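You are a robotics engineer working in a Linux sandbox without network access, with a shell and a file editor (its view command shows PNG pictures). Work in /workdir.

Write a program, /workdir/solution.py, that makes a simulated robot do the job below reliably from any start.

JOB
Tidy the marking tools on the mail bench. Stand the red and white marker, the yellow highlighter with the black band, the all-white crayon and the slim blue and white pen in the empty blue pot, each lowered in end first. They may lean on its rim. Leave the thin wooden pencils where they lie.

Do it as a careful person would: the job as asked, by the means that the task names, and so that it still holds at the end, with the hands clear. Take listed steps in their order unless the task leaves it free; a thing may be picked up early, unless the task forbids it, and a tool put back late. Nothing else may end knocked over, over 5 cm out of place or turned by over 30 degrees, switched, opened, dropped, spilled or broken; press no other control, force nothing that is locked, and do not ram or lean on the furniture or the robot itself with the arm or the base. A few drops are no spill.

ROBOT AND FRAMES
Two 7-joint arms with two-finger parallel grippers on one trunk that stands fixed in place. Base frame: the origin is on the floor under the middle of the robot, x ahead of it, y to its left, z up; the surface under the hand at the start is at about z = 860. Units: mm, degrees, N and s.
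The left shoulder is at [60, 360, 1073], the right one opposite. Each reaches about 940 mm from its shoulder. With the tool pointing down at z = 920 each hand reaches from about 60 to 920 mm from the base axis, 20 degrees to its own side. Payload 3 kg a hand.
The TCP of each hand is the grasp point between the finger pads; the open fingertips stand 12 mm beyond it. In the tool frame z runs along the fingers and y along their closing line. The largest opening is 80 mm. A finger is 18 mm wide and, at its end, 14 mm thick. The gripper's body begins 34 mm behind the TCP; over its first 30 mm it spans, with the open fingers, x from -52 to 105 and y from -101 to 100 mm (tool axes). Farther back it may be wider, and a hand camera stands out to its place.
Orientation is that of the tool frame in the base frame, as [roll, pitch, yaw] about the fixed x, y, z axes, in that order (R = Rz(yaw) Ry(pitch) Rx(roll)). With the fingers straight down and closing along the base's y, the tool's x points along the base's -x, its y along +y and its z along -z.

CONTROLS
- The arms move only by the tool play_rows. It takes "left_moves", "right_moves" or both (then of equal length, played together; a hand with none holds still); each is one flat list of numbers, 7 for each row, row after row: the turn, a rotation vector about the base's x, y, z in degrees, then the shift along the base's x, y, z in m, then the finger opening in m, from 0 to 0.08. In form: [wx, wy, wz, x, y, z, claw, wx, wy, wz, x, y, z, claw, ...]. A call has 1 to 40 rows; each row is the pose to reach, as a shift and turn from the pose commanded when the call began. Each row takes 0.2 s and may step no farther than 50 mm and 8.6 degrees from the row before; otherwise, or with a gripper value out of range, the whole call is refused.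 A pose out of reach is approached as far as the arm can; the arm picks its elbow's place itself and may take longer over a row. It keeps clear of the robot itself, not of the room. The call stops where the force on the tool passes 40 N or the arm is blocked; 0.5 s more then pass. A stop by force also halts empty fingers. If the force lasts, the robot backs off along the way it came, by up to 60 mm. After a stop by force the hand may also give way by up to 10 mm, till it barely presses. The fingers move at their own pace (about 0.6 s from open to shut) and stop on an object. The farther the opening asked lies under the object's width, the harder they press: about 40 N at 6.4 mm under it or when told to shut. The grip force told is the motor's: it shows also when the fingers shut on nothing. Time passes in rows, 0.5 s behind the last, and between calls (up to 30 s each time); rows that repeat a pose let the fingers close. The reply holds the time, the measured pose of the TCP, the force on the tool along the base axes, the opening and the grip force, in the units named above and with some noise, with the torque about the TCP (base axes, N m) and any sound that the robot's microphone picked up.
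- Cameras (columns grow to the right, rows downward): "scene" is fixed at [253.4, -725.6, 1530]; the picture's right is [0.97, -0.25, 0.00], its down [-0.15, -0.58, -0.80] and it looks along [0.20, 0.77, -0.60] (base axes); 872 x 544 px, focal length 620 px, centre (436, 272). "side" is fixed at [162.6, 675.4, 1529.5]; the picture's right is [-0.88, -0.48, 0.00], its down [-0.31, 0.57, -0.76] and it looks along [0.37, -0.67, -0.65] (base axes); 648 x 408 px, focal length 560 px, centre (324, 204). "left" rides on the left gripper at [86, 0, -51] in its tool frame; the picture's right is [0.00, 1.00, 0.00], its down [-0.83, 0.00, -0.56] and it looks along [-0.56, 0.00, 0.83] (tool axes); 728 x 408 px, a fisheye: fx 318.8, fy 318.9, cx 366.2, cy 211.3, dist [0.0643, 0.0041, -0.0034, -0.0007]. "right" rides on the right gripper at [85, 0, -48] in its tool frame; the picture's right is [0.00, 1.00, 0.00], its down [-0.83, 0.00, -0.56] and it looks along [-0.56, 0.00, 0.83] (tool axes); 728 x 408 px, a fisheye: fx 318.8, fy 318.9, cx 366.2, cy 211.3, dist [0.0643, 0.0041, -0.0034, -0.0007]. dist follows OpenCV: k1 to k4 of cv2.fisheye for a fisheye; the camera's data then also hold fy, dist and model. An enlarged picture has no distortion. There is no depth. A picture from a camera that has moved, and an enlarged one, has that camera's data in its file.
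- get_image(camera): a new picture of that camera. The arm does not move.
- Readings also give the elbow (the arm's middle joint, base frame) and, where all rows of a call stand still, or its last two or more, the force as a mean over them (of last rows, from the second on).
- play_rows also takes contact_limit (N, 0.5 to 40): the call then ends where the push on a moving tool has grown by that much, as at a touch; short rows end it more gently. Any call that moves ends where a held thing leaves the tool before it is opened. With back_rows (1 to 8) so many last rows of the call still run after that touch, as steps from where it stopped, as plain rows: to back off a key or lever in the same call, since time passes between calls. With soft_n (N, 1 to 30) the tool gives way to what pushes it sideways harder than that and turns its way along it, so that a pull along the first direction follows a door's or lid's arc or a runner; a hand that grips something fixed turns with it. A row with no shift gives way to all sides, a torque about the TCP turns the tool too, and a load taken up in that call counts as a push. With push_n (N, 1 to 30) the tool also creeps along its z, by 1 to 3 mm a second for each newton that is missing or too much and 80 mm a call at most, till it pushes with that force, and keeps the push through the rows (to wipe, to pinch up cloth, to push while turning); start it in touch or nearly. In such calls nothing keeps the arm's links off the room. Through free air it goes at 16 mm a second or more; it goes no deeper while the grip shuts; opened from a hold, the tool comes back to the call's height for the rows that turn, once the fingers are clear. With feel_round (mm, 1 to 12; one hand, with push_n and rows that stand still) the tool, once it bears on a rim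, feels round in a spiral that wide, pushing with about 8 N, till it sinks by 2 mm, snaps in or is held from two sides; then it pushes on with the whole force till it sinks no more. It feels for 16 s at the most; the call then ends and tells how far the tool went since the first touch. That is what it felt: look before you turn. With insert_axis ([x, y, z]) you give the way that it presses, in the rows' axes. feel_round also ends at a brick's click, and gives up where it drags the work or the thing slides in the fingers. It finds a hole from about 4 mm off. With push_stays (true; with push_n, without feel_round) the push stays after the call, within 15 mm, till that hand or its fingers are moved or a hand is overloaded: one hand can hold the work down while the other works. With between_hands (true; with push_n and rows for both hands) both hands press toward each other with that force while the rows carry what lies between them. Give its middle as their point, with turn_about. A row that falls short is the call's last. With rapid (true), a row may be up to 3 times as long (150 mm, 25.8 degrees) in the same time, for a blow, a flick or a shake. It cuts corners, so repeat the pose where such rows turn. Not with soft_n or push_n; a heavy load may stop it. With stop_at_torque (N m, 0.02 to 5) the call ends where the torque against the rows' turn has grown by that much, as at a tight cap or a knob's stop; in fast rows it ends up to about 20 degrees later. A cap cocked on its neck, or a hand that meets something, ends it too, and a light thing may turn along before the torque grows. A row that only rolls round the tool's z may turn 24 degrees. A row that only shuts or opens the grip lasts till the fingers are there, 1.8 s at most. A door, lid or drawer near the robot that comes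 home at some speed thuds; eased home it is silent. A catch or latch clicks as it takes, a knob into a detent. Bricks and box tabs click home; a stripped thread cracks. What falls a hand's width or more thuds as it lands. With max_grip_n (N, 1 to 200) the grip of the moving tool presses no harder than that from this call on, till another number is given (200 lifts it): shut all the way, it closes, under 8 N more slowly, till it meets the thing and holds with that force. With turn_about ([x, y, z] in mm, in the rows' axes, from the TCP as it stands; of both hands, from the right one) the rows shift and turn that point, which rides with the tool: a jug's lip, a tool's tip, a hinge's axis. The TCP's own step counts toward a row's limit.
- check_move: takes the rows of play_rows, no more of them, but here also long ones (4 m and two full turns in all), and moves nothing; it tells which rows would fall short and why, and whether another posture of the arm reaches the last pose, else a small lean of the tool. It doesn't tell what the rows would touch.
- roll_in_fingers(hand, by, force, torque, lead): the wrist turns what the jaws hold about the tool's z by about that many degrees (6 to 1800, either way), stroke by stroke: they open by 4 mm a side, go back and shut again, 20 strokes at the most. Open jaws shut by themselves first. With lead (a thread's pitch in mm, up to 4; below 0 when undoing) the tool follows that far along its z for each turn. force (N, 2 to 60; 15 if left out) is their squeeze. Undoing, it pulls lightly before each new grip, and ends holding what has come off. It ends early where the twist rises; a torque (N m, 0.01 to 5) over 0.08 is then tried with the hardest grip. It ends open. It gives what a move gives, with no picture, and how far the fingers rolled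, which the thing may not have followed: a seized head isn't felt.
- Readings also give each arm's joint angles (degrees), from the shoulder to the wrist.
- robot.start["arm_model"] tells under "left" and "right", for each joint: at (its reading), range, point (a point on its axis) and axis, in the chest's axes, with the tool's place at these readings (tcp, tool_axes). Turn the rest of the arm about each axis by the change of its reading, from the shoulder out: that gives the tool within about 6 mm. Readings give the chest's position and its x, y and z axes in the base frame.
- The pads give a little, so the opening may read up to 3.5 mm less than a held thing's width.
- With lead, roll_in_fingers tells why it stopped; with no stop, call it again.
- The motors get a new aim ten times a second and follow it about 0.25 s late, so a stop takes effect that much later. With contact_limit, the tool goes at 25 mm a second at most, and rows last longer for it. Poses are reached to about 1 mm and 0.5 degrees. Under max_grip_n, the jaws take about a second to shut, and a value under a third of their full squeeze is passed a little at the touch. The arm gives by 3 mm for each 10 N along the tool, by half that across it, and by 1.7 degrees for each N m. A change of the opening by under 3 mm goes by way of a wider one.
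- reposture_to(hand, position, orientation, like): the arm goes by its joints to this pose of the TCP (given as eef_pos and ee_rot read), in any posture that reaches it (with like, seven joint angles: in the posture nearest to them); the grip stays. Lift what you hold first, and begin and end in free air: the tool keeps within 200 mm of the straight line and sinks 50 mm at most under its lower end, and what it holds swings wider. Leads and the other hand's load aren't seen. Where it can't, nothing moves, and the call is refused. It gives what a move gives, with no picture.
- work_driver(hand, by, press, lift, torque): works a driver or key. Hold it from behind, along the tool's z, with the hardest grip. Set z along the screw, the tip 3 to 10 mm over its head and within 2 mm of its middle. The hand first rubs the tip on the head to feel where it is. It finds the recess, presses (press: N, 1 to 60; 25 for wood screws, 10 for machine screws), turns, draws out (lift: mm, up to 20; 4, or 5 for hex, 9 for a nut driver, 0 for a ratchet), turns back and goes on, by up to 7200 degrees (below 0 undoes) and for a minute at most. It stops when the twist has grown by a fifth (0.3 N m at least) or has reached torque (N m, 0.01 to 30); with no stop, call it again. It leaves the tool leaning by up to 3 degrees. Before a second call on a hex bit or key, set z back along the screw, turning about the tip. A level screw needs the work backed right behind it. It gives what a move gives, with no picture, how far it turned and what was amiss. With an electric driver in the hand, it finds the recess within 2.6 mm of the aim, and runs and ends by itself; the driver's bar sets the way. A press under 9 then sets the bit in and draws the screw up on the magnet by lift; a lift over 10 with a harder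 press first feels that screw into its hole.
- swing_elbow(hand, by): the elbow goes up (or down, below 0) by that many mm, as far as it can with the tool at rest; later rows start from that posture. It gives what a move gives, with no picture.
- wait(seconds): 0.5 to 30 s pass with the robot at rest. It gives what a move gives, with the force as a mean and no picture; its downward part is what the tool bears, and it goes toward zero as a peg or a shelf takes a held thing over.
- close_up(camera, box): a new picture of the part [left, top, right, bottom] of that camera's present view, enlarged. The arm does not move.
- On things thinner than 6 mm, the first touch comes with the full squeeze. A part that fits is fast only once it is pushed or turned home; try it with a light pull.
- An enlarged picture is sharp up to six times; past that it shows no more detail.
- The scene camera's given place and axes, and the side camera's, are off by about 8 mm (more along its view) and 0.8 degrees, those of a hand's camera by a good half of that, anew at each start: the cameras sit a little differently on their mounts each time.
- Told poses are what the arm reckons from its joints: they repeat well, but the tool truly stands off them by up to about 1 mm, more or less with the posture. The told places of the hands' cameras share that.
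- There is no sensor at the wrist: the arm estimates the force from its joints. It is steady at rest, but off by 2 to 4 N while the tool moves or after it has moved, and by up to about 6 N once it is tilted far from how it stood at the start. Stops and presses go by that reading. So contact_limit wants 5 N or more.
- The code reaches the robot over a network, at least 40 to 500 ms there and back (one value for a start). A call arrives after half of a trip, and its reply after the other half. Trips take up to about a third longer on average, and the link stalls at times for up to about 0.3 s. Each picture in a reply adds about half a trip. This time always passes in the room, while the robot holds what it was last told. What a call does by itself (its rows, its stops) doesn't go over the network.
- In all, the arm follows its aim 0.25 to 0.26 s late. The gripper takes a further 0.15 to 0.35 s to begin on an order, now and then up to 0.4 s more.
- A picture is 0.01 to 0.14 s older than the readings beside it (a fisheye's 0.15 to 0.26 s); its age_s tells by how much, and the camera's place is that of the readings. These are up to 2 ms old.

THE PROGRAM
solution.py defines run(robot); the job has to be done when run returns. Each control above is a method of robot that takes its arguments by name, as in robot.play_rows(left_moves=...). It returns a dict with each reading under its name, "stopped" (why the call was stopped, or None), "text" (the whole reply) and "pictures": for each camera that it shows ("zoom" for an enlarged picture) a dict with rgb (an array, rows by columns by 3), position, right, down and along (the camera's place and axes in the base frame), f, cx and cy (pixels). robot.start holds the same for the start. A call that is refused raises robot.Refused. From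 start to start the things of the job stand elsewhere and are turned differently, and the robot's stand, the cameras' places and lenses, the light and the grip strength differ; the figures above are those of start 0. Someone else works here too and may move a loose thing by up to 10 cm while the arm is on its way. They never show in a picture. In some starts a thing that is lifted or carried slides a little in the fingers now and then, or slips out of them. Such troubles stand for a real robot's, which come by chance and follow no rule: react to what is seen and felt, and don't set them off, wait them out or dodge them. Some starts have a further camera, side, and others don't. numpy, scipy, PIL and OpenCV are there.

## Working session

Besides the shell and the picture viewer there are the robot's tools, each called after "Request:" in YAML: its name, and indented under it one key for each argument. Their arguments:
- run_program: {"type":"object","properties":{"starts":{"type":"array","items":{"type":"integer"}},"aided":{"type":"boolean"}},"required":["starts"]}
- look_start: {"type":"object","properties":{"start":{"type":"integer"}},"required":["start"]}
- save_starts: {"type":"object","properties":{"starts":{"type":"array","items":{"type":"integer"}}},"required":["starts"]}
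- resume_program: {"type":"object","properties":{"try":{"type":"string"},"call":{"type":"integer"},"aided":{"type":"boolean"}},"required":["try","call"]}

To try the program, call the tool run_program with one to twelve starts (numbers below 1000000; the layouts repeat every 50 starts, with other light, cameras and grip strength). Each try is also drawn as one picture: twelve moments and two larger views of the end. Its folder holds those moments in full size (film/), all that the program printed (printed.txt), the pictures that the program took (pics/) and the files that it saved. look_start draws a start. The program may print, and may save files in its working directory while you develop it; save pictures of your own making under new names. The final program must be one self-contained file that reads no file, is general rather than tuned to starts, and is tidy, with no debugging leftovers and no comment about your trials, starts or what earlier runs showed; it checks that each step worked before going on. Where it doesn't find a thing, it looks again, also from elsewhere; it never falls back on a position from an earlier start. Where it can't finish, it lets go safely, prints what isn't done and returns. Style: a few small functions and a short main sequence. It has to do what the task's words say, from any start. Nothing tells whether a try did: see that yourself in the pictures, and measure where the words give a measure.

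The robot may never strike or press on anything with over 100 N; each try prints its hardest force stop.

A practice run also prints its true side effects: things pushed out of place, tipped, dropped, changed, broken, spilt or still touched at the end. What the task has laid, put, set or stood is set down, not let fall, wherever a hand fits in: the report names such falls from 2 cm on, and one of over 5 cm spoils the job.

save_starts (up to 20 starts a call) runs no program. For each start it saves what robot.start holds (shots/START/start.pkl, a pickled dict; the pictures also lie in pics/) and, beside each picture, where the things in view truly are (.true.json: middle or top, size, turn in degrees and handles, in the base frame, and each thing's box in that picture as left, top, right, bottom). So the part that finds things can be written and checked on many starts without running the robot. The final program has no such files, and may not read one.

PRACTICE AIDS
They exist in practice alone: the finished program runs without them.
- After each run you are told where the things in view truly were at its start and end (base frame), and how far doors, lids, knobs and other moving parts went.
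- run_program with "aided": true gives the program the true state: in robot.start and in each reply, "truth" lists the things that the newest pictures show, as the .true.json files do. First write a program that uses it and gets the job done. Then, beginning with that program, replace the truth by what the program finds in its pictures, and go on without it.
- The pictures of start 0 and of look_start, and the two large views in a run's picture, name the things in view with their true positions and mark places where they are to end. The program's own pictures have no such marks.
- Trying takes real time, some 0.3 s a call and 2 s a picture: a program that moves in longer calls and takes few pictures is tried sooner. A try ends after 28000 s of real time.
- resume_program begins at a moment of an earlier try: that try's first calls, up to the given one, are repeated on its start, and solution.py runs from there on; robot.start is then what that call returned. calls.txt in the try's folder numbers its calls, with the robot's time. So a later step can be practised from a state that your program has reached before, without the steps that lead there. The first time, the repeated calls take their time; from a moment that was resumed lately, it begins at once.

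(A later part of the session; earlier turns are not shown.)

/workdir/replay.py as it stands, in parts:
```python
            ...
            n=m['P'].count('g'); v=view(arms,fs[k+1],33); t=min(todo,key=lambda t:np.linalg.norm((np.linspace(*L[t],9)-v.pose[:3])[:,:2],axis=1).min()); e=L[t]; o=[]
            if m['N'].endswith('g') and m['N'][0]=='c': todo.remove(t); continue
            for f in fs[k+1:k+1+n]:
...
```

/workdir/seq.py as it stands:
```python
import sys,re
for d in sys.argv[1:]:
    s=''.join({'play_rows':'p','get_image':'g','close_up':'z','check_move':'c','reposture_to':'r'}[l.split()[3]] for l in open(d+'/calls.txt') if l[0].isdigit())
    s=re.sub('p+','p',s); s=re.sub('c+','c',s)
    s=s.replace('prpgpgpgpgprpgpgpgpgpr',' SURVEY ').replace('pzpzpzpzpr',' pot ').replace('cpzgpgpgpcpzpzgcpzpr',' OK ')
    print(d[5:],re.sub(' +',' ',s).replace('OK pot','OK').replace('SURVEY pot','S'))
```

Request:
run_program:
  starts: [54921,78330,44351,62842,26764,18174,20579,50570,20240,6611,79597,64877]

```text
start 54921: the program ran to its end; ended at 446 s after 192 calls; force stops 0; side effects: none; picture: runs/022_start54921/film.png
truly, at the start (base frame, mm): marker middle [717.0, -258.0, 868.0], turned 132.0 degrees; pencil pot middle [744.0, -28.0, 905.0], turned 7.0 degrees; highlighter middle [722.0, -446.0, 867.0], turned 123.0 degrees; lumber crayon middle [750.0, 322.0, 867.0], turned -143.0 degrees; pen middle [585.0, 426.0, 864.0], turned -103.0 degrees
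truly, at the end (base frame, mm): marker middle [728.0, -41.0, 932.0], turned -77.0 degrees; pencil pot middle [744.0, -28.0, 905.0], turned 7.0 degrees; highlighter middle [755.0, -24.0, 928.0], turned 64.0 degrees; lumber crayon middle [741.0, -9.0, 921.0], turned 114.0 degrees; pen middle [722.0, -19.0, 931.0], turned -180.0 degrees
truly, parts that move: postal scale tare key slides from 0 (shut) to 3 (open) mm: -0 at the start, -0 to -0 on the way, -0 at the end; combs drawer slides from 0 (shut) to 368 (open) mm: 0 at the start, 0 to 0 on the way, 0 at the end; postage meter clear key slides from 0 (shut) to 3 (open) mm: -0 at the start, -0 to -0 on the way, -0 at the end; staples drawer slides from 0 (shut) to 368 (open) mm: 0 at the start, 0 to 0 on the way, 0 at the end; heavy stapler lever turns from 0 (shut) to 24 (open) degrees: -0 at the start, -0 to -0 on the way, -0 at the end; staple driver slides from -1 (shut) to 13 (open) mm: 0 at the start, 0 to 0 on the way, 0 at the end; postage meter zero key slides from 0 (shut) to 3 (open) mm: -0 at the start, -0 to -0 on the way, -0 at the end; postage meter enter key slides from 0 (shut) to 3 (open) mm: -0 at the start, -0 to -0 on the way, -0 at the end

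start 78330: the program ran to its end; ended at 548 s after 242 calls; force stops 0; side effects: none; picture: runs/022_start78330/film.png
truly, at the start (base frame, mm): marker middle [336.0, -105.0, 868.0], turned -92.0 degrees; pencil pot middle [496.0, 41.0, 905.0], turned 132.0 degrees; highlighter middle [275.0, -77.0, 867.0], turned 103.0 degrees; lumber crayon middle [468.0, 180.0, 867.0], turned -64.0 degrees; pen middle [369.0, 250.0, 864.0], turned -52.0 degrees; sign in a laminating pouch middle [570.0, 325.0, 861.0], turned -179.0 degrees; sample parcel middle [550.0, -330.0, 895.0], turned -88.0 degrees; sign in a laminating pouch middle [570.0, 185.0, 860.0], turned 178.0 degrees; heavy stapler lever middle [808.0, 23.0, 1043.0], turned to -0.0 degrees (shut 0.0, open 24.0); hole punch lever middle [828.0, 230.0, 1051.0], turned to -0.0 degrees (shut 0.0, open 36.0); postal scale tare key middle [629.0, -385.0, 888.0], slid to -0.0 (shut 0.0, open 3.0); postal scale middle [722.0, -330.0, 882.0], turned -90.0 degrees; postage meter clear key middle [769.0, -487.0, 978.0], slid to -0.0 (shut 0.0, open 3.0); postage meter seven key middle [796.0, -487.0, 978.0], slid to -0.0 (shut 0.0, open 3.0); laminator power switch middle [774.0, 480.0, 952.0], turned to -12.0 degrees (shut -12.0, open 12.0); postage meter zero key middle [769.0, -514.0, 978.0], slid to -0.0 (shut 0.0, open 3.0)
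truly, at the end (base frame, mm): marker middle [482.0, 27.0, 932.0], turned 100.0 degrees; pencil pot middle [496.0, 41.0, 905.0], turned 132.0 degrees; highlighter middle [506.0, 23.0, 931.0], turned 157.0 degrees; lumber crayon middle [512.0, 53.0, 921.0], turned 147.0 degrees; pen middle [477.0, 55.0, 931.0], turned -171.0 degrees; sample parcel middle [550.0, -330.0, 895.0], turned -88.0 degrees; bid middle [375.0, 670.0, 862.0], turned -176.0 degrees; sealed letter middle [557.0, -623.0, 870.0], turned -88.0 degrees; sealed letter middle [557.0, -619.0, 866.0], turned -90.0 degrees; postal scale tare key middle [629.0, -385.0, 888.0], slid to -0.0 (shut 0.0, open 3.0); sealed letter middle [557.0, -615.0, 862.0], turned -92.0 degrees; sign in a laminating pouch middle [570.0, 325.0, 861.0], turned -179.0 degrees
truly, parts that move: heavy stapler lever turns from 0 (shut) to 24 (open) degrees: -0 at the start, -0 to -0 on the way, -0 at the end; hole punch lever turns from 0 (shut) to 36 (open) degrees: -0 at the start, -0 to -0 on the way, -0 at the end; postal scale tare key slides from 0 (shut) to 3 (open) mm: -0 at the start, -0 to -0 on the way, -0 at the end; postage meter clear key slides from 0 (shut) to 3 (open) mm: -0 at the start, -0 to -0 on the way, -0 at the end; postage meter seven key slides from 0 (shut) to 3 (open) mm: -0 at the start, -0 to -0 on the way, -0 at the end; laminator power switch turns from -12 (shut) to 12 (open) degrees: -12 at the start, -12 to -12 on the way, -12 at the end; postage meter zero key slides from 0 (shut) to 3 (open) mm: -0 at the start, -0 to -0 on the way, -0 at the end; staple driver slides from -1 (shut) to 13 (open) mm: 0 at the start, 0 to 0 on the way, 0 at the end

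start 44351: the program ran to its end; ended at 580 s after 243 calls; force stops 0; side effects: none; picture: runs/022_start44351/film.png
truly, at the start (base frame, mm): marker middle [502.0, -38.0, 868.0], turned -148.0 degrees; pencil pot middle [391.0, -145.0, 905.0], turned -179.0 degrees; highlighter middle [371.0, -283.0, 867.0], turned 69.0 degrees; lumber crayon middle [279.0, -128.0, 867.0], turned -87.0 degrees; pen middle [369.0, 168.0, 864.0], turned -25.0 degrees; hole punch lever middle [827.0, 230.0, 1051.0], turned to -0.0 degrees (shut 0.0, open 36.0); sample parcel middle [550.0, -330.0, 895.0], turned -88.0 degrees; heavy stapler lever middle [808.0, 23.0, 1043.0], turned to -0.0 degrees (shut 0.0, open 24.0); sign in a laminating pouch middle [570.0, 185.0, 860.0], turned 178.0 degrees; postal scale tare key middle [629.0, -385.0, 888.0], slid to -0.0 (shut 0.0, open 3.0); sign in a laminating pouch middle [570.0, 325.0, 861.0], turned -179.0 degrees; staple driver middle [841.0, 23.0, 937.0], slid to 0.0 (shut -1.0, open 13.0); postal scale middle [723.0, -330.0, 882.0], turned -90.0 degrees; postage meter clear key middle [769.0, -487.0, 978.0], slid to -0.0 (shut 0.0, open 3.0); postage meter zero key middle [769.0, -514.0, 978.0], slid to -0.0 (shut 0.0, open 3.0); hole punch middle [807.0, 230.0, 901.0], turned -90.0 degrees
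truly, at the end (base frame, mm): marker middle [372.0, -154.0, 932.0], turned -93.0 degrees; pencil pot middle [391.0, -145.0, 905.0], turned -179.0 degrees; highlighter middle [409.0, -154.0, 931.0], turned -135.0 degrees; lumber crayon middle [399.0, -131.0, 921.0], turned 154.0 degrees; pen middle [368.0, -140.0, 930.0], turned -136.0 degrees; sample parcel middle [550.0, -330.0, 895.0], turned -88.0 degrees; bid middle [375.0, 670.0, 862.0], turned -176.0 degrees; sealed letter middle [557.0, -623.0, 870.0], turned -88.0 degrees; sealed letter middle [557.0, -619.0, 866.0], turned -90.0 degrees; sealed letter middle [557.0, -615.0, 862.0], turned -92.0 degrees; postal scale tare key middle [629.0, -385.0, 888.0], slid to -0.0 (shut 0.0, open 3.0); sign in a laminating pouch middle [570.0, 325.0, 861.0], turned -179.0 degrees
truly, parts that move: hole punch lever turns from 0 (shut) to 36 (open) degrees: -0 at the start, -0 to -0 on the way, -0 at the end; heavy stapler lever turns from 0 (shut) to 24 (open) degrees: -0 at the start, -0 to -0 on the way, -0 at the end; postal scale tare key slides from 0 (shut) to 3 (open) mm: -0 at the start, -0 to -0 on the way, -0 at the end; staple driver slides from -1 (shut) to 13 (open) mm: 0 at the start, 0 to 0 on the way, 0 at the end; postage meter clear key slides from 0 (shut) to 3 (open) mm: -0 at the start, -0 to -0 on the way, -0 at the end; postage meter zero key slides from 0 (shut) to 3 (open) mm: -0 at the start, -0 to -0 on the way, -0 at the end; punch pins slides from -1 (shut) to 14 (open) mm: 0 at the start, 0 to 0 on the way, 0 at the end; laminator power switch turns from -12 (shut) to 12 (open) degrees: -12 at the start, -12 to -12 on the way, -12 at the end

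start 62842: the program ran to its end; ended at 573 s after 217 calls; force stops 0; side effects: none; picture: runs/022_start62842/film.png
truly, at the start (base frame, mm): marker middle [389.0, -237.0, 868.0], turned -154.0 degrees; pencil pot middle [534.0, 187.0, 905.0], turned -170.0 degrees; highlighter middle [500.0, 11.0, 867.0], turned 167.0 degrees; lumber crayon middle [355.0, 171.0, 866.0], turned -76.0 degrees; pen middle [485.0, 361.0, 864.0], turned -46.0 degrees; sample parcel middle [650.0, -180.0, 895.0], turned -88.0 degrees; postal scale tare key middle [729.0, -235.0, 888.0], slid to -0.0 (shut 0.0, open 3.0); postal scale middle [822.0, -180.0, 882.0], turned -90.0 degrees; postage meter clear key middle [869.0, -337.0, 978.0], slid to -0.0 (shut 0.0, open 3.0); postage meter zero key middle [869.0, -364.0, 978.0], slid to -0.0 (shut 0.0, open 3.0); postage meter seven key middle [896.0, -337.0, 978.0], slid to -0.0 (shut 0.0, open 3.0); postage meter eight key middle [896.0, -364.0, 978.0], slid to -0.0 (shut 0.0, open 3.0); postage meter enter key middle [869.0, -391.0, 978.0], slid to -0.0 (shut 0.0, open 3.0); heavy stapler lever middle [908.0, 173.0, 1043.0], turned to -0.0 degrees (shut 0.0, open 24.0); postage meter four key middle [923.0, -337.0, 978.0], slid to -0.0 (shut 0.0, open 3.0); postage meter nine key middle [896.0, -391.0, 978.0], slid to -0.0 (shut 0.0, open 3.0)
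truly, at the end (base frame, mm): marker middle [518.0, 183.0, 931.0], turned 11.0 degrees; pencil pot middle [534.0, 187.0, 905.0], turned -170.0 degrees; highlighter middle [545.0, 170.0, 932.0], turned 3.0 degrees; lumber crayon middle [536.0, 208.0, 921.0], turned 88.0 degrees; pen middle [518.0, 203.0, 932.0], turned -36.0 degrees; contract middle [475.0, -610.0, 862.0], turned 177.0 degrees
truly, parts that move: postal scale tare key slides from 0 (shut) to 3 (open) mm: -0 at the start, -0 to -0 on the way, -0 at the end; postage meter clear key slides from 0 (shut) to 3 (open) mm: -0 at the start, -0 to -0 on the way, -0 at the end; postage meter zero key slides from 0 (shut) to 3 (open) mm: -0 at the start, -0 to -0 on the way, -0 at the end; postage meter seven key slides from 0 (shut) to 3 (open) mm: -0 at the start, -0 to -0 on the way, -0 at the end; postage meter eight key slides from 0 (shut) to 3 (open) mm: -0 at the start, -0 to -0 on the way, -0 at the end; postage meter enter key slides from 0 (shut) to 3 (open) mm: -0 at the start, -0 to -0 on the way, -0 at the end; heavy stapler lever turns from 0 (shut) to 24 (open) degrees: -0 at the start, -0 to -0 on the way, -0 at the end; postage meter four key slides from 0 (shut) to 3 (open) mm: -0 at the start, -0 to -0 on the way, -0 at the end

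start 26764: the program ran to its end; ended at 465 s after 192 calls; force stops 0; side effects: none; picture: runs/022_start26764/film.png
truly, at the start (base frame, mm): marker middle [555.0, -214.0, 868.0], turned -86.0 degrees; pencil pot middle [512.0, -51.0, 905.0], turned 166.0 degrees; highlighter middle [393.0, -449.0, 867.0], turned -66.0 degrees; lumber crayon middle [364.0, 218.0, 867.0], turned 93.0 degrees; pen middle [596.0, 110.0, 864.0], turned 85.0 degrees; sample parcel middle [650.0, -380.0, 895.0], turned -88.0 degrees; sign in a laminating pouch middle [670.0, 135.0, 860.0], turned 178.0 degrees; sign in a laminating pouch middle [670.0, 275.0, 861.0], turned -179.0 degrees; hole punch lever middle [928.0, 180.0, 1051.0], turned to -0.0 degrees (shut 0.0, open 36.0); postal scale tare key middle [729.0, -435.0, 888.0], slid to -0.0 (shut 0.0, open 3.0); heavy stapler lever middle [908.0, -27.0, 1043.0], turned to -0.0 degrees (shut 0.0, open 24.0)
truly, at the end (base frame, mm): marker middle [496.0, -63.0, 932.0], turned 100.0 degrees; pencil pot middle [512.0, -51.0, 905.0], turned 166.0 degrees; highlighter middle [532.0, -53.0, 931.0], turned 4.0 degrees; lumber crayon middle [508.0, -35.0, 921.0], turned 139.0 degrees; pen middle [523.0, -30.0, 931.0], turned -120.0 degrees; bid middle [475.0, 620.0, 862.0], turned -176.0 degrees; sample parcel middle [650.0, -380.0, 895.0], turned -88.0 degrees
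truly, parts that move: hole punch lever turns from 0 (shut) to 36 (open) degrees: -0 at the start, -0 to -0 on the way, -0 at the end; postal scale tare key slides from 0 (shut) to 3 (open) mm: -0 at the start, -0 to -0 on the way, -0 at the end; heavy stapler lever turns from 0 (shut) to 24 (open) degrees: -0 at the start, -0 to -0 on the way, -0 at the end; laminator power switch turns from -12 (shut) to 12 (open) degrees: -12 at the start, -12 to -12 on the way, -12 at the end; laminator front upper roller turns from 0 (shut) to 360 (open) degrees: 0 at the start, 0 to 0 on the way, 0 at the end; staple driver slides from -1 (shut) to 13 (open) mm: 0 at the start, 0 to 0 on the way, 0 at the end; postage meter enter key slides from 0 (shut) to 3 (open) mm: -0 at the start, -0 to -0 on the way, -0 at the end; postage meter clear key slides from 0 (shut) to 3 (open) mm: -0 at the start, -0 to -0 on the way, -0 at the end

start 18174: the program ran to its end; ended at 622 s after 247 calls; force stops 0; side effects: none; picture: runs/022_start18174/film.png
truly, at the start (base frame, mm): marker middle [321.0, 9.0, 868.0], turned 62.0 degrees; pencil pot middle [461.0, 202.0, 905.0], turned 23.0 degrees; highlighter middle [355.0, -256.0, 867.0], turned -40.0 degrees; lumber crayon middle [536.0, 100.0, 867.0], turned 159.0 degrees; pen middle [453.0, 323.0, 864.0], turned -126.0 degrees; sample parcel middle [600.0, -230.0, 895.0], turned -88.0 degrees; sign in a laminating pouch middle [620.0, 285.0, 860.0], turned 178.0 degrees; sign in a laminating pouch middle [620.0, 425.0, 861.0], turned -179.0 degrees; heavy stapler lever middle [858.0, 123.0, 1043.0], turned to -0.0 degrees (shut 0.0, open 24.0); postal scale tare key middle [679.0, -285.0, 888.0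], slid to -0.0 (shut 0.0, open 3.0); postal scale middle [772.0, -230.0, 882.0], turned -90.0 degrees
truly, at the end (base frame, mm): marker middle [448.0, 187.0, 932.0], turned -74.0 degrees; pencil pot middle [461.0, 202.0, 905.0], turned 23.0 degrees; highlighter middle [475.0, 187.0, 932.0], turned -173.0 degrees; lumber crayon middle [472.0, 221.0, 921.0], turned 140.0 degrees; pen middle [439.0, 204.0, 930.0], turned 39.0 degrees; contract middle [425.0, -660.0, 862.0], turned 177.0 degrees; sealed letter middle [607.0, -523.0, 870.0], turned -88.0 degrees; sealed letter middle [607.0, -519.0, 866.0], turned -90.0 degrees; sealed letter middle [607.0, -515.0, 862.0], turned -92.0 degrees; bid middle [425.0, 770.0, 862.0], turned -176.0 degrees
truly, parts that move: heavy stapler lever turns from 0 (shut) to 24 (open) degrees: -0 at the start, -0 to -0 on the way, -0 at the end; postal scale tare key slides from 0 (shut) to 3 (open) mm: -0 at the start, -0 to -0 on the way, -0 at the end; hole punch lever turns from 0 (shut) to 36 (open) degrees: -0 at the start, -0 to -0 on the way, -0 at the end; laminator power switch turns from -12 (shut) to 12 (open) degrees: -12 at the start, -12 to -12 on the way, -12 at the end; staple driver slides from -1 (shut) to 13 (open) mm: 0 at the start, 0 to 0 on the way, 0 at the end; postage meter clear key slides from 0 (shut) to 3 (open) mm: -0 at the start, -0 to -0 on the way, -0 at the end; postage meter zero key slides from 0 (shut) to 3 (open) mm: -0 at the start, -0 to -0 on the way, -0 at the end; postage meter enter key slides from 0 (shut) to 3 (open) mm: -0 at the start, -0 to -0 on the way, -0 at the end

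start 20579: the program ran to its end; ended at 589 s after 246 calls; force stops 0; side effects: none; picture: runs/022_start20579/film.png
truly, at the start (base frame, mm): marker middle [592.0, -96.0, 868.0], turned 121.0 degrees; pencil pot middle [424.0, 81.0, 905.0], turned 172.0 degrees; highlighter middle [532.0, -398.0, 867.0], turned 107.0 degrees; lumber crayon middle [447.0, -129.0, 867.0], turned -149.0 degrees; pen middle [463.0, 403.0, 864.0], turned -161.0 degrees; sample parcel middle [650.0, -280.0, 895.0], turned -88.0 degrees; postal scale tare key middle [729.0, -335.0, 888.0], slid to -0.0 (shut 0.0, open 3.0)
truly, at the end (base frame, mm): marker middle [408.0, 82.0, 932.0], turned 107.0 degrees; pencil pot middle [424.0, 81.0, 905.0], turned 172.0 degrees; highlighter middle [417.0, 68.0, 928.0], turned 14.0 degrees; lumber crayon middle [437.0, 92.0, 921.0], turned 106.0 degrees; pen middle [420.0, 103.0, 931.0], turned -80.0 degrees; contract middle [475.0, -710.0, 862.0], turned 177.0 degrees
truly, parts that move: postal scale tare key slides from 0 (shut) to 3 (open) mm: -0 at the start, -0 to -0 on the way, -0 at the end; laminator power switch turns from -12 (shut) to 12 (open) degrees: -12 at the start, -12 to -12 on the way, -12 at the end; hole punch lever turns from 0 (shut) to 36 (open) degrees: -0 at the start, -0 to -0 on the way, -0 at the end; heavy stapler lever turns from 0 (shut) to 24 (open) degrees: -0 at the start, -0 to -0 on the way, -0 at the end; staple driver slides from -1 (shut) to 13 (open) mm: 0 at the start, 0 to 0 on the way, 0 at the end; combs drawer slides from 0 (shut) to 368 (open) mm: 0 at the start, 0 to 0 on the way, 0 at the end; postage meter clear key slides from 0 (shut) to 3 (open) mm: -0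 at the start, -0 to -0 on the way, -0 at the end; postage meter zero key slides from 0 (shut) to 3 (open) mm: -0 at the start, -0 to -0 on the way, -0 at the end

start 50570: the program ran to its end; ended at 581 s after 241 calls; force stops 0; side effects: none; picture: runs/022_start50570/film.png
truly, at the start (base frame, mm): marker middle [437.0, -187.0, 868.0], turned 27.0 degrees; pencil pot middle [445.0, 5.0, 905.0], turned 179.0 degrees; highlighter middle [316.0, 63.0, 867.0], turned -96.0 degrees; lumber crayon middle [449.0, 140.0, 867.0], turned -177.0 degrees; pen middle [435.0, 234.0, 864.0], turned -24.0 degrees; sample parcel middle [600.0, -230.0, 895.0], turned -88.0 degrees; postal scale tare key middle [679.0, -285.0, 888.0], slid to -0.0 (shut 0.0, open 3.0); sign in a laminating pouch middle [620.0, 285.0, 860.0], turned 178.0 degrees; sign in a laminating pouch middle [620.0, 425.0, 861.0], turned -179.0 degrees; hole punch lever middle [877.0, 330.0, 1051.0], turned to -0.0 degrees (shut 0.0, open 36.0); heavy stapler lever middle [858.0, 123.0, 1043.0], turned to -0.0 degrees (shut 0.0, open 24.0); postal scale middle [773.0, -230.0, 882.0], turned -90.0 degrees; postage meter clear key middle [819.0, -387.0, 978.0], slid to -0.0 (shut 0.0, open 3.0); postage meter zero key middle [819.0, -414.0, 978.0], slid to -0.0 (shut 0.0, open 3.0)
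truly, at the end (base frame, mm): marker middle [423.0, 9.0, 931.0], turned -19.0 degrees; pencil pot middle [445.0, 5.0, 905.0], turned 179.0 degrees; highlighter middle [457.0, -2.0, 928.0], turned -164.0 degrees; lumber crayon middle [446.0, 29.0, 921.0], turned 143.0 degrees; pen middle [460.0, 15.0, 932.0], turned -54.0 degrees; contract middle [425.0, -660.0, 862.0], turned 177.0 degrees; sealed letter middle [607.0, -523.0, 870.0], turned -88.0 degrees; sealed letter middle [607.0, -519.0, 866.0], turned -90.0 degrees; sealed letter middle [607.0, -515.0, 862.0], turned -92.0 degrees; sign in a laminating pouch middle [620.0, 425.0, 861.0], turned -179.0 degrees
truly, parts that move: postal scale tare key slides from 0 (shut) to 3 (open) mm: -0 at the start, -0 to -0 on the way, -0 at the end; hole punch lever turns from 0 (shut) to 36 (open) degrees: -0 at the start, -0 to -0 on the way, -0 at the end; heavy stapler lever turns from 0 (shut) to 24 (open) degrees: -0 at the start, -0 to -0 on the way, -0 at the end; postage meter clear key slides from 0 (shut) to 3 (open) mm: -0 at the start, -0 to -0 on the way, -0 at the end; postage meter zero key slides from 0 (shut) to 3 (open) mm: -0 at the start, -0 to -0 on the way, -0 at the end; laminator power switch turns from -12 (shut) to 12 (open) degrees: -12 at the start, -12 to -12 on the way, -12 at the end; staple driver slides from -1 (shut) to 13 (open) mm: 0 at the start, 0 to 0 on the way, 0 at the end; postage meter enter key slides from 0 (shut) to 3 (open) mm: -0 at the start, -0 to -0 on the way, -0 at the end

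start 20240: the program ran to its end; ended at 576 s after 244 calls; force stops 0; side effects: none; picture: runs/022_start20240/film.png
truly, at the start (base frame, mm): marker middle [352.0, -242.0, 868.0], turned 140.0 degrees; pencil pot middle [552.0, -3.0, 905.0], turned -39.0 degrees; highlighter middle [358.0, 25.0, 867.0], turned 162.0 degrees; lumber crayon middle [497.0, 85.0, 867.0], turned -180.0 degrees; pen middle [393.0, 195.0, 864.0], turned 52.0 degrees; sample parcel middle [600.0, -230.0, 895.0], turned -88.0 degrees; heavy stapler lever middle [858.0, 123.0, 1043.0], turned to -0.0 degrees (shut 0.0, open 24.0); hole punch lever middle [878.0, 330.0, 1051.0], turned to -0.0 degrees (shut 0.0, open 36.0); postal scale tare key middle [679.0, -285.0, 888.0], slid to -0.0 (shut 0.0, open 3.0); sign in a laminating pouch middle [620.0, 285.0, 860.0], turned 178.0 degrees; sign in a laminating pouch middle [620.0, 425.0, 861.0], turned -179.0 degrees; postal scale middle [772.0, -230.0, 882.0], turned -90.0 degrees; postage meter clear key middle [819.0, -387.0, 978.0], slid to -0.0 (shut 0.0, open 3.0); staple driver middle [891.0, 123.0, 937.0], slid to 0.0 (shut -1.0, open 13.0); postage meter zero key middle [819.0, -414.0, 978.0], slid to -0.0 (shut 0.0, open 3.0); sealed letter middle [607.0, -523.0, 870.0], turned -88.0 degrees
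truly, at the end (base frame, mm): marker middle [533.0, -5.0, 931.0], turned -175.0 degrees; pencil pot middle [552.0, -3.0, 905.0], turned -39.0 degrees; highlighter middle [569.0, -7.0, 930.0], turned 33.0 degrees; lumber crayon middle [560.0, 12.0, 921.0], turned 128.0 degrees; pen middle [540.0, 17.0, 931.0], turned -60.0 degrees; contract middle [425.0, -660.0, 862.0], turned 177.0 degrees; sealed letter middle [607.0, -523.0, 870.0], turned -88.0 degrees; sealed letter middle [607.0, -519.0, 866.0], turned -90.0 degrees; sealed letter middle [607.0, -515.0, 862.0], turned -92.0 degrees; sign in a laminating pouch middle [620.0, 425.0, 861.0], turned -179.0 degrees
truly, parts that move: heavy stapler lever turns from 0 (shut) to 24 (open) degrees: -0 at the start, -0 to -0 on the way, -0 at the end; hole punch lever turns from 0 (shut) to 36 (open) degrees: -0 at the start, -0 to -0 on the way, -0 at the end; postal scale tare key slides from 0 (shut) to 3 (open) mm: -0 at the start, -0 to -0 on the way, -0 at the end; postage meter clear key slides from 0 (shut) to 3 (open) mm: -0 at the start, -0 to -0 on the way, -0 at the end; staple driver slides from -1 (shut) to 13 (open) mm: 0 at the start, 0 to 0 on the way, 0 at the end; postage meter zero key slides from 0 (shut) to 3 (open) mm: -0 at the start, -0 to -0 on the way, -0 at the end; laminator power switch turns from -12 (shut) to 12 (open) degrees: -12 at the start, -12 to -12 on the way, -12 at the end; postage meter enter key slides from 0 (shut) to 3 (open) mm: -0 at the start, -0 to -0 on the way, -0 at the end

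start 6611: the program ran to its end; ended at 430 s after 193 calls; force stops 0; side effects: none; picture: runs/022_start6611/film.png
truly, at the start (base frame, mm): marker middle [454.0, -119.0, 868.0], turned -27.0 degrees; pencil pot middle [368.0, 141.0, 905.0], turned 101.0 degrees; highlighter middle [374.0, -289.0, 867.0], turned 137.0 degrees; lumber crayon middle [309.0, 315.0, 867.0], turned 42.0 degrees; pen middle [465.0, 167.0, 864.0], turned 97.0 degrees; sample parcel middle [550.0, -280.0, 895.0], turned -88.0 degrees; hole punch lever middle [828.0, 280.0, 1051.0], turned to -0.0 degrees (shut 0.0, open 36.0); sign in a laminating pouch middle [570.0, 375.0, 861.0], turned -179.0 degrees; heavy stapler lever middle [808.0, 73.0, 1043.0], turned to -0.0 degrees (shut 0.0, open 24.0); sign in a laminating pouch middle [570.0, 235.0, 860.0], turned 178.0 degrees; postal scale tare key middle [629.0, -335.0, 888.0], slid to -0.0 (shut 0.0, open 3.0); postal scale middle [722.0, -280.0, 882.0], turned -90.0 degrees; laminator power switch middle [774.0, 530.0, 952.0], turned to -12.0 degrees (shut -12.0, open 12.0); heavy stapler middle [787.0, -15.0, 915.0], turned -90.0 degrees; staple driver middle [841.0, 73.0, 937.0], slid to 0.0 (shut -1.0, open 13.0); postage meter clear key middle [769.0, -437.0, 978.0], slid to -0.0 (shut 0.0, open 3.0)
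truly, at the end (base frame, mm): marker middle [353.0, 129.0, 932.0], turned 102.0 degrees; pencil pot middle [368.0, 141.0, 905.0], turned 101.0 degrees; highlighter middle [381.0, 126.0, 932.0], turned -21.0 degrees; lumber crayon middle [382.0, 154.0, 921.0], turned -45.0 degrees; pen middle [353.0, 145.0, 925.0], turned 41.0 degrees; sealed letter middle [557.0, -573.0, 870.0], turned -88.0 degrees; sealed letter middle [557.0, -569.0, 866.0], turned -90.0 degrees; sealed letter middle [557.0, -565.0, 862.0], turned -92.0 degrees; sample parcel middle [550.0, -280.0, 895.0], turned -88.0 degrees; sign in a laminating pouch middle [570.0, 375.0, 861.0], turned -179.0 degrees; contract middle [375.0, -710.0, 862.0], turned 177.0 degrees; postal scale tare key middle [629.0, -335.0, 888.0], slid to -0.0 (shut 0.0, open 3.0); bid middle [375.0, 720.0, 862.0], turned -176.0 degrees; postage meter power switch middle [758.0, -555.0, 979.0], turned to 12.0 degrees (shut -12.0, open 12.0)
truly, parts that move: hole punch lever turns from 0 (shut) to 36 (open) degrees: -0 at the start, -0 to -0 on the way, -0 at the end; heavy stapler lever turns from 0 (shut) to 24 (open) degrees: -0 at the start, -0 to -0 on the way, -0 at the end; postal scale tare key slides from 0 (shut) to 3 (open) mm: -0 at the start, -0 to -0 on the way, -0 at the end; laminator power switch turns from -12 (shut) to 12 (open) degrees: -12 at the start, -12 to -12 on the way, -12 at the end; staple driver slides from -1 (shut) to 13 (open) mm: 0 at the start, 0 to 0 on the way, 0 at the end; postage meter clear key slides from 0 (shut) to 3 (open) mm: -0 at the start, -0 to -0 on the way, -0 at the end; postage meter power switch turns from -12 (shut) to 12 (open) degrees: 12 at the start, 12 to 12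 on the way, 12 at the end; punch pins slides from -1 (shut) to 14 (open) mm: 0 at the start, 0 to 0 on the way, 0 at the end

start 79597: the program ran to its end; ended at 552 s after 243 calls; force stops 0; side effects: none; picture: runs/022_start79597/film.png
truly, at the start (base frame, mm): marker middle [371.0, -357.0, 868.0], turned 101.0 degrees; pencil pot middle [433.0, -13.0, 905.0], turned -36.0 degrees; highlighter middle [429.0, -400.0, 867.0], turned -104.0 degrees; lumber crayon middle [395.0, 244.0, 867.0], turned 0.0 degrees; pen middle [281.0, 240.0, 864.0], turned -60.0 degrees; postage meter clear key middle [769.0, -437.0, 978.0], slid to -0.0 (shut 0.0, open 3.0); sample parcel middle [550.0, -280.0, 895.0], turned -88.0 degrees; postal scale tare key middle [629.0, -335.0, 888.0], slid to -0.0 (shut 0.0, open 3.0); postage meter zero key middle [769.0, -464.0, 978.0], slid to -0.0 (shut 0.0, open 3.0); postage meter seven key middle [796.0, -437.0, 978.0], slid to -0.0 (shut 0.0, open 3.0); postage meter enter key middle [769.0, -491.0, 978.0], slid to -0.0 (shut 0.0, open 3.0); postage meter eight key middle [796.0, -464.0, 978.0], slid to -0.0 (shut 0.0, open 3.0); postage meter four key middle [823.0, -437.0, 978.0], slid to -0.0 (shut 0.0, open 3.0); postage meter nine key middle [796.0, -491.0, 978.0], slid to -0.0 (shut 0.0, open 3.0); postage meter five key middle [823.0, -464.0, 978.0], slid to -0.0 (shut 0.0, open 3.0); postal scale middle [723.0, -280.0, 882.0], turned -90.0 degrees
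truly, at the end (base frame, mm): marker middle [427.0, -29.0, 931.0], turned -68.0 degrees; pencil pot middle [433.0, -13.0, 905.0], turned -36.0 degrees; highlighter middle [442.0, -3.0, 929.0], turned 87.0 degrees; lumber crayon middle [426.0, 7.0, 921.0], turned -166.0 degrees; pen middle [414.0, -21.0, 928.0], turned -90.0 degrees; sealed letter middle [557.0, -573.0, 870.0], turned -88.0 degrees; sealed letter middle [557.0, -569.0, 866.0], turned -90.0 degrees; sealed letter middle [557.0, -565.0, 862.0], turned -92.0 degrees; sample parcel middle [550.0, -280.0, 895.0], turned -88.0 degrees; sign in a laminating pouch middle [570.0, 375.0, 861.0], turned -179.0 degrees; contract middle [375.0, -710.0, 862.0], turned 177.0 degrees; postal scale tare key middle [629.0, -335.0, 888.0], slid to -0.0 (shut 0.0, open 3.0); postage meter power switch middle [758.0, -555.0, 979.0], turned to 12.0 degrees (shut -12.0, open 12.0); bid middle [375.0, 720.0, 862.0], turned -176.0 degrees
truly, parts that move: postage meter clear key slides from 0 (shut) to 3 (open) mm: -0 at the start, -0 to -0 on the way, -0 at the end; postal scale tare key slides from 0 (shut) to 3 (open) mm: -0 at the start, -0 to -0 on the way, -0 at the end; postage meter zero key slides from 0 (shut) to 3 (open) mm: -0 at the start, -0 to -0 on the way, -0 at the end; postage meter seven key slides from 0 (shut) to 3 (open) mm: -0 at the start, -0 to -0 on the way, -0 at the end; postage meter enter key slides from 0 (shut) to 3 (open) mm: -0 at the start, -0 to -0 on the way, -0 at the end; postage meter eight key slides from 0 (shut) to 3 (open) mm: -0 at the start, -0 to -0 on the way, -0 at the end; postage meter four key slides from 0 (shut) to 3 (open) mm: -0 at the start, -0 to -0 on the way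, -0 at the end; postage meter nine key slides from 0 (shut) to 3 (open) mm: -0 at the start, -0 to -0 on the way, -0 at the end

start 64877: the program ran to its end; ended at 650 s after 250 calls; force stops 0; side effects: none; picture: runs/022_start64877/film.png
truly, at the start (base frame, mm): marker middle [406.0, 55.0, 868.0], turned -48.0 degrees; pencil pot middle [294.0, -19.0, 905.0], turned 32.0 degrees; highlighter middle [370.0, -340.0, 867.0], turned -86.0 degrees; lumber crayon middle [392.0, 218.0, 867.0], turned 144.0 degrees; pen middle [383.0, 320.0, 864.0], turned -137.0 degrees; hole punch lever middle [828.0, 230.0, 1051.0], turned to -0.0 degrees (shut 0.0, open 36.0); laminator power switch middle [774.0, 480.0, 952.0], turned to -12.0 degrees (shut -12.0, open 12.0); heavy stapler lever middle [808.0, 23.0, 1043.0], turned to -0.0 degrees (shut 0.0, open 24.0); sign in a laminating pouch middle [570.0, 325.0, 861.0], turned -179.0 degrees; sample parcel middle [550.0, -330.0, 895.0], turned -88.0 degrees; sign in a laminating pouch middle [570.0, 185.0, 860.0], turned 178.0 degrees; postal scale tare key middle [629.0, -385.0, 888.0], slid to -0.0 (shut 0.0, open 3.0); laminator middle [800.0, 585.0, 905.0], turned -90.0 degrees
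truly, at the end (base frame, mm): marker middle [277.0, -30.0, 932.0], turned -84.0 degrees; pencil pot middle [294.0, -19.0, 905.0], turned 32.0 degrees; highlighter middle [304.0, -35.0, 932.0], turned 140.0 degrees; lumber crayon middle [307.0, -5.0, 921.0], turned -164.0 degrees; pen middle [286.0, 0.0, 931.0], turned -5.0 degrees; sample parcel middle [550.0, -330.0, 895.0], turned -88.0 degrees; bid middle [375.0, 670.0, 862.0], turned -176.0 degrees; sealed letter middle [557.0, -623.0, 870.0], turned -88.0 degrees; sealed letter middle [557.0, -619.0, 866.0], turned -90.0 degrees; postal scale tare key middle [629.0, -385.0, 888.0], slid to -0.0 (shut 0.0, open 3.0); sealed letter middle [557.0, -615.0, 862.0], turned -92.0 degrees; sign in a laminating pouch middle [570.0, 325.0, 861.0], turned -179.0 degrees
truly, parts that move: hole punch lever turns from 0 (shut) to 36 (open) degrees: -0 at the start, -0 to -0 on the way, -0 at the end; laminator power switch turns from -12 (shut) to 12 (open) degrees: -12 at the start, -12 to -12 on the way, -12 at the end; heavy stapler lever turns from 0 (shut) to 24 (open) degrees: -0 at the start, -0 to -0 on the way, -0 at the end; postal scale tare key slides from 0 (shut) to 3 (open) mm: -0 at the start, -0 to -0 on the way, -0 at the end; staple driver slides from -1 (shut) to 13 (open) mm: 0 at the start, 0 to 0 on the way, 0 at the end; punch pins slides from -1 (shut) to 14 (open) mm: 0 at the start, 0 to 0 on the way, 0 at the end; postage meter clear key slides from 0 (shut) to 3 (open) mm: -0 at the start, -0 to -0 on the way, -0 at the end; postage meter zero key slides from 0 (shut) to 3 (open) mm: -0 at the start, -0 to -0 on the way, -0 at the end
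```

```bash
cd /workdir; cp solution.py sol_v4_12of12.py; python3 seq.py runs/022_*; cat runs/022_*/printed.txt; sed -i "s/if m\['N'\].endswith('g') and/if m['N'].endswith('z') and/" replay.py; for s in 78330 44351 18174 20579 50570 20240 79597 64877; do OMP_NUM_THREADS=1 python3 replay.py runs/022_start$s 2>&1 | grep -v "^  File\|^    \|Trace\|Error" ; done
python3 - <<'E'
import cv2,numpy as np,glob
ims=[]
for d in sorted(glob.glob('runs/022_*')):
    im=cv2.imread(sorted(glob.glob(d+'/pics/*zoom.png'))[-1]); k=330/max(im.shape); im=cv2.resize(im,None,fx=k,fy=k,interpolation=cv2.INTER_AREA); o=np.zeros((330,330,3),np.uint8); o[:im.shape[0],:im.shape[1]]=im[:330,:330]; cv2.putText(o,d[14:],(5,20),0,.6,(255,255,255),2); ims.append(o)
cv2.imwrite('/tmp/ends.png',np.vstack([np.hstack(ims[k:k+4]) for k in (0,4,8)]))
E
```

```text
022_start18174  S OK OK OK cpzgpgpgpr S OK 
022_start20240  S OK OK cpzgpgpgpr S OK OK 
022_start20579  S OK OK OK cpzgpgpgpr S OK 
022_start26764  S OK OK OK OK 
022_start44351  S cpzgpgpr S OK OK OK OK 
022_start50570  S OK cpzgpgpr S OK OK OK 
022_start54921  S OK OK OK OK 
022_start62842  S OK OK cpzgpgpgpcpzpzgpr pot cpzpzgcpzpr pot OK 
022_start64877  S OK OK cpzgpgpgpcprpr S OK OK 
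022_start6611  S OK OK OK OK 
022_start78330  S OK OK OK cpzgpgpr S OK 
022_start79597  S OK cpzgpgpgpr S OK OK OK 
== runs/022_start78330
 survey mar 0.43 [ 336. -106.] | hig 0.42 [275. -77.] | cra 0.35 [469. 177.] | pen 0.56 [369. 248.]
   FAIL pen ['191_left 0.6/1.1', '193_left -0.22/117.5'] ppp rppr
 survey pen 0.58 [410. 307.]
== runs/022_start44351
 survey mar 0.54 [501. -39.] | hig 0.46 [ 370. -283.] | cra 0.26 [ 276. -130.] | pen 0.57 [368. 166.]
   FAIL marker ['054_left 0.54/1.8', '057_left -0.26/148.1'] ppp rppr
 survey mar 0.55 [492.  22.] | hig 0.47 [ 370. -283.] | cra 0.27 [ 276. -130.] | pen 0.57 [367. 166.]
== runs/022_start18174
 survey mar 0.39 [321.  10.] | hig 0.51 [ 355. -257.] | cra 0.44 [534.  99.] | pen 0.56 [453. 323.]
   FAIL pen ['192_left 0.63/0.9', '194_left 0.55/0.3', '196_left -0.23/116.5'] pppp rppr
 survey pen 0.49 [515. 299.]
== runs/022_start20579
 survey mar 0.55 [592. -96.] | hig 0.55 [ 533. -398.] | cra 0.34 [ 445. -129.] | pen 0.62 [463. 403.]
   FAIL pen ['190_left 0.64/0.1', '192_left 0.6/0.5', '194_left 0.57/1.4'] ppppp rppr
 survey pen 0.59 [521. 427.]
== runs/022_start50570
 survey mar 0.54 [ 436. -187.] | hig 0.34 [315.  62.] | cra 0.41 [445. 140.] | pen 0.57 [433. 234.]
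   FAIL highlighter ['101_right 0.53/1.7', '104_right 0.34/93.3'] pppp rppr
 survey hig 0.38 [307. -32.] | cra 0.43 [446. 139.] | pen 0.57 [433. 233.]
== runs/022_start20240
 survey mar 0.5 [ 350. -242.] | hig 0.48 [356.  25.] | cra 0.43 [496.  85.] | pen 0.59 [393. 195.]
   FAIL crayon ['147_left 0.35/2.6', '149_left 0.33/0.6', '152_left -0.12/18.5'] ppp rppr
 survey cra 0.46 [439. 128.] | pen 0.57 [393. 195.]
== runs/022_start79597
 survey mar 0.51 [ 369. -357.] | hig 0.52 [ 427. -402.] | cra 0.36 [396. 244.] | pen 0.48 [281. 240.]
   FAIL highlighter ['100_right 0.57/1.9', '103_right 0.53/1.4', '105_right 0.31/61.3'] pppp rppr
 survey hig 0.52 [ 461. -355.] | cra 0.4 [396. 244.] | pen 0.48 [281. 240.]
== runs/022_start64877
 survey mar 0.5 [406.  55.] | hig 0.49 [ 371. -340.] | cra 0.39 [390. 219.] | pen 0.55 [383. 320.]
   FAIL crayon ['147_left 0.44/0.9', '149_left 0.3/1.5', '152_left 0.18/0.7'] pp ccpppr
 survey cra 0.36 [375. 154.] | pen 0.59 [383. 320.]
```

View /tmp/ends.png

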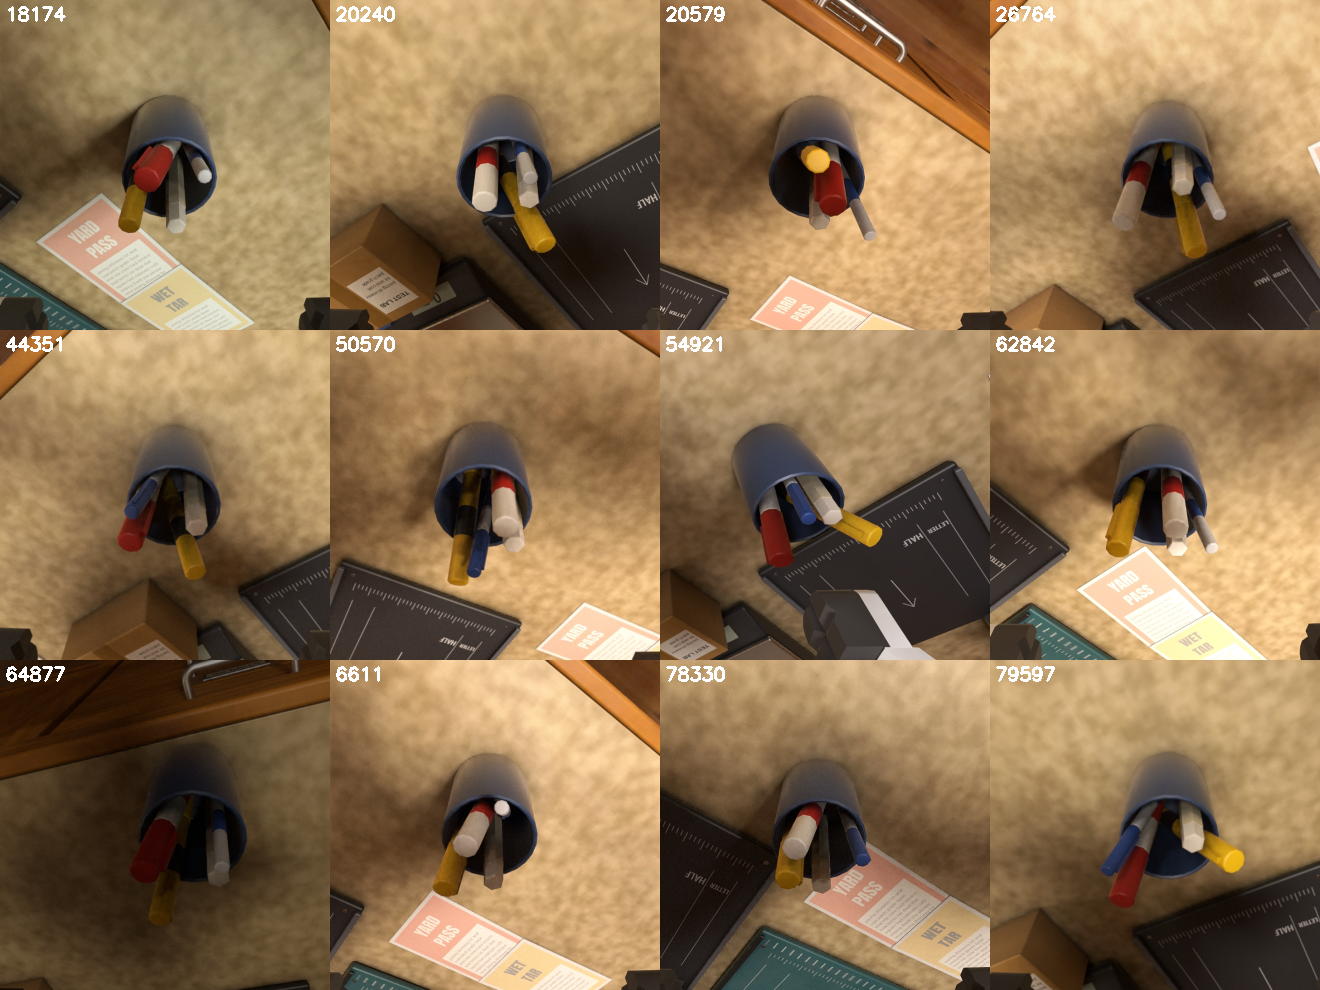

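```bash
cd /workdir && python3 - <<'E'
import re
L=[l.split() for l in open('runs/022_start20579/calls.txt') if l[0].isdigit()]
s=''.join({'play_rows':'p','get_image':'g','close_up':'z','check_move':'c','reposture_to':'r'}[l[3]] for l in L)
for m in re.finditer('zgp+gp+(gp+[rc])',s): print([(l[1],l[3][:4]) for l in L[m.start(1):m.end(1)]])
import cv2,numpy as np,glob
fs=sorted(glob.glob('runs/022_start62842/pics/*.png'))[4:]; 
def f(n):
    im=cv2.imread(n); k=380/max(im.shape); im=cv2.resize(im,None,fx=k,fy=k,interpolation=cv2.INTER_AREA); o=np.zeros((380,380,3),np.uint8); o[:im.shape[0],:im.shape[1]]=im[:380,:380]; return o
cv2.imwrite('/tmp/m2.png',np.vstack([np.hstack([f(fs[i]) for i in r]) for r in ((40,41,42),(47,48,49))]))
E
cmp final.py solution.py && cmp solution.py runs/022_start6611/solution.py && echo same; grep -n "open(\|print(\|truth\|json\|pickle" solution.py; grep -n "#" solution.py | cut -c1-150
```

```text
[('128.2', 'get_'), ('130.3', 'play'), ('132.8', 'play'), ('133.4', 'chec')]
[('216.7', 'get_'), ('218.9', 'play'), ('221.4', 'play'), ('222.0', 'chec')]
[('307.0', 'get_'), ('309.0', 'play'), ('311.3', 'play'), ('311.9', 'chec')]
[('402.3', 'get_'), ('404.5', 'play'), ('406.7', 'play'), ('408.8', 'play'), ('410.2', 'play'), ('415.1', 'play'), ('416.0', 'repo')]
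[('526.9', 'get_'), ('528.8', 'play'), ('531.3', 'play'), ('531.7', 'chec')]
same
876:    print("Not done: not seen standing in the pot:", ", ".join(missing))
22:BACK_ROWS = (320, 25), (350, 45), (455, 2000)  # machines and bookshelf: distance from the front edge, height
23:TRAVEL = BENCH + 215  # a hand this high passes over the filled pot
26:# A colour is told by how it differs from the bench's: in log brightness, log red/green and log green/blue.
31:Rod = namedtuple("Rod", "name length radius joints colours")  # its colours meet at these shares of its length
38:SEATS = {MARKER: 215.0, HIGHLIGHTER: 300.0, CRAYON: 45.0, PEN: 130.0}  # each tool's side of the pot
88:# ---------------------------------------------------------------- arms
135:        for before, turn in zip(turns, turns[1:]):  # count on past half a turn
213:# ---------------------------------------------------------------- cameras
293:        gaps = np.arcsinh(np.concatenate(gaps) / 0.3) * 0.3  # things that rise from the bench count for little
308:# ---------------------------------------------------------------- finding things
451:    def places(leans):  # offsets from the pot's middle at its floor and at its rim; the foot's height; which end is up
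456:    def weigh(points, eye):  # it is dark deep in the pot
470:    best = climb(score, seeds, [8, 8, 3, 3, 3, 0], 0.5 / tool.radius)  # a slim tool fits by chance more easily
525:# ---------------------------------------------------------------- planning
591:    gaps += 0.05 * np.maximum(80 - heights, 0)  # deep down the tip slides off what it grazes
683:# ---------------------------------------------------------------- the job
694:        self.misses = []  # poses in the pot that the hand could not get down to
763:        seen = find_lying([arm.look()], tool, bench.pot, -0.05, near=ends)  # it is faint in the hand's shadow
```

View /tmp/m2.png

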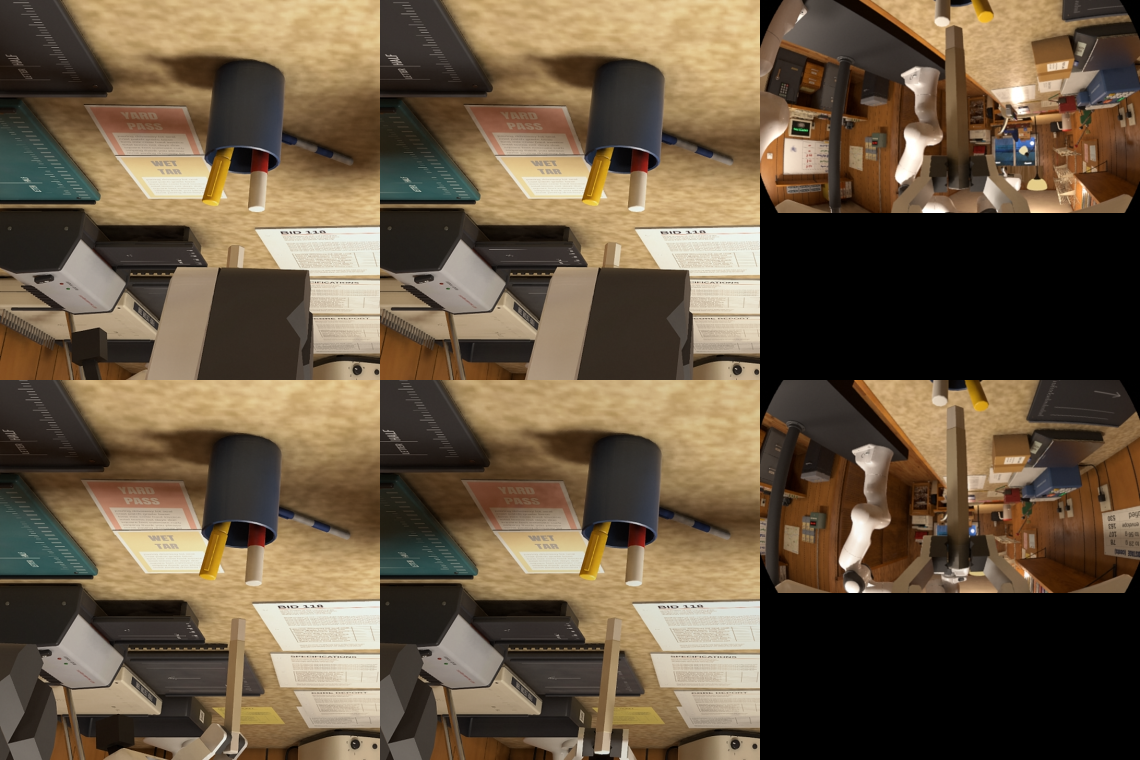

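```bash
cd /workdir && cmp solution.py sol_v4_12of12.py && echo same && python3 -m py_compile solution.py && wc -l solution.py && grep -n -i -E "open\(|pickle|truth|imwrite|debug|start [0-9]" solution.py | head
```

```text
same
876 solution.py
```

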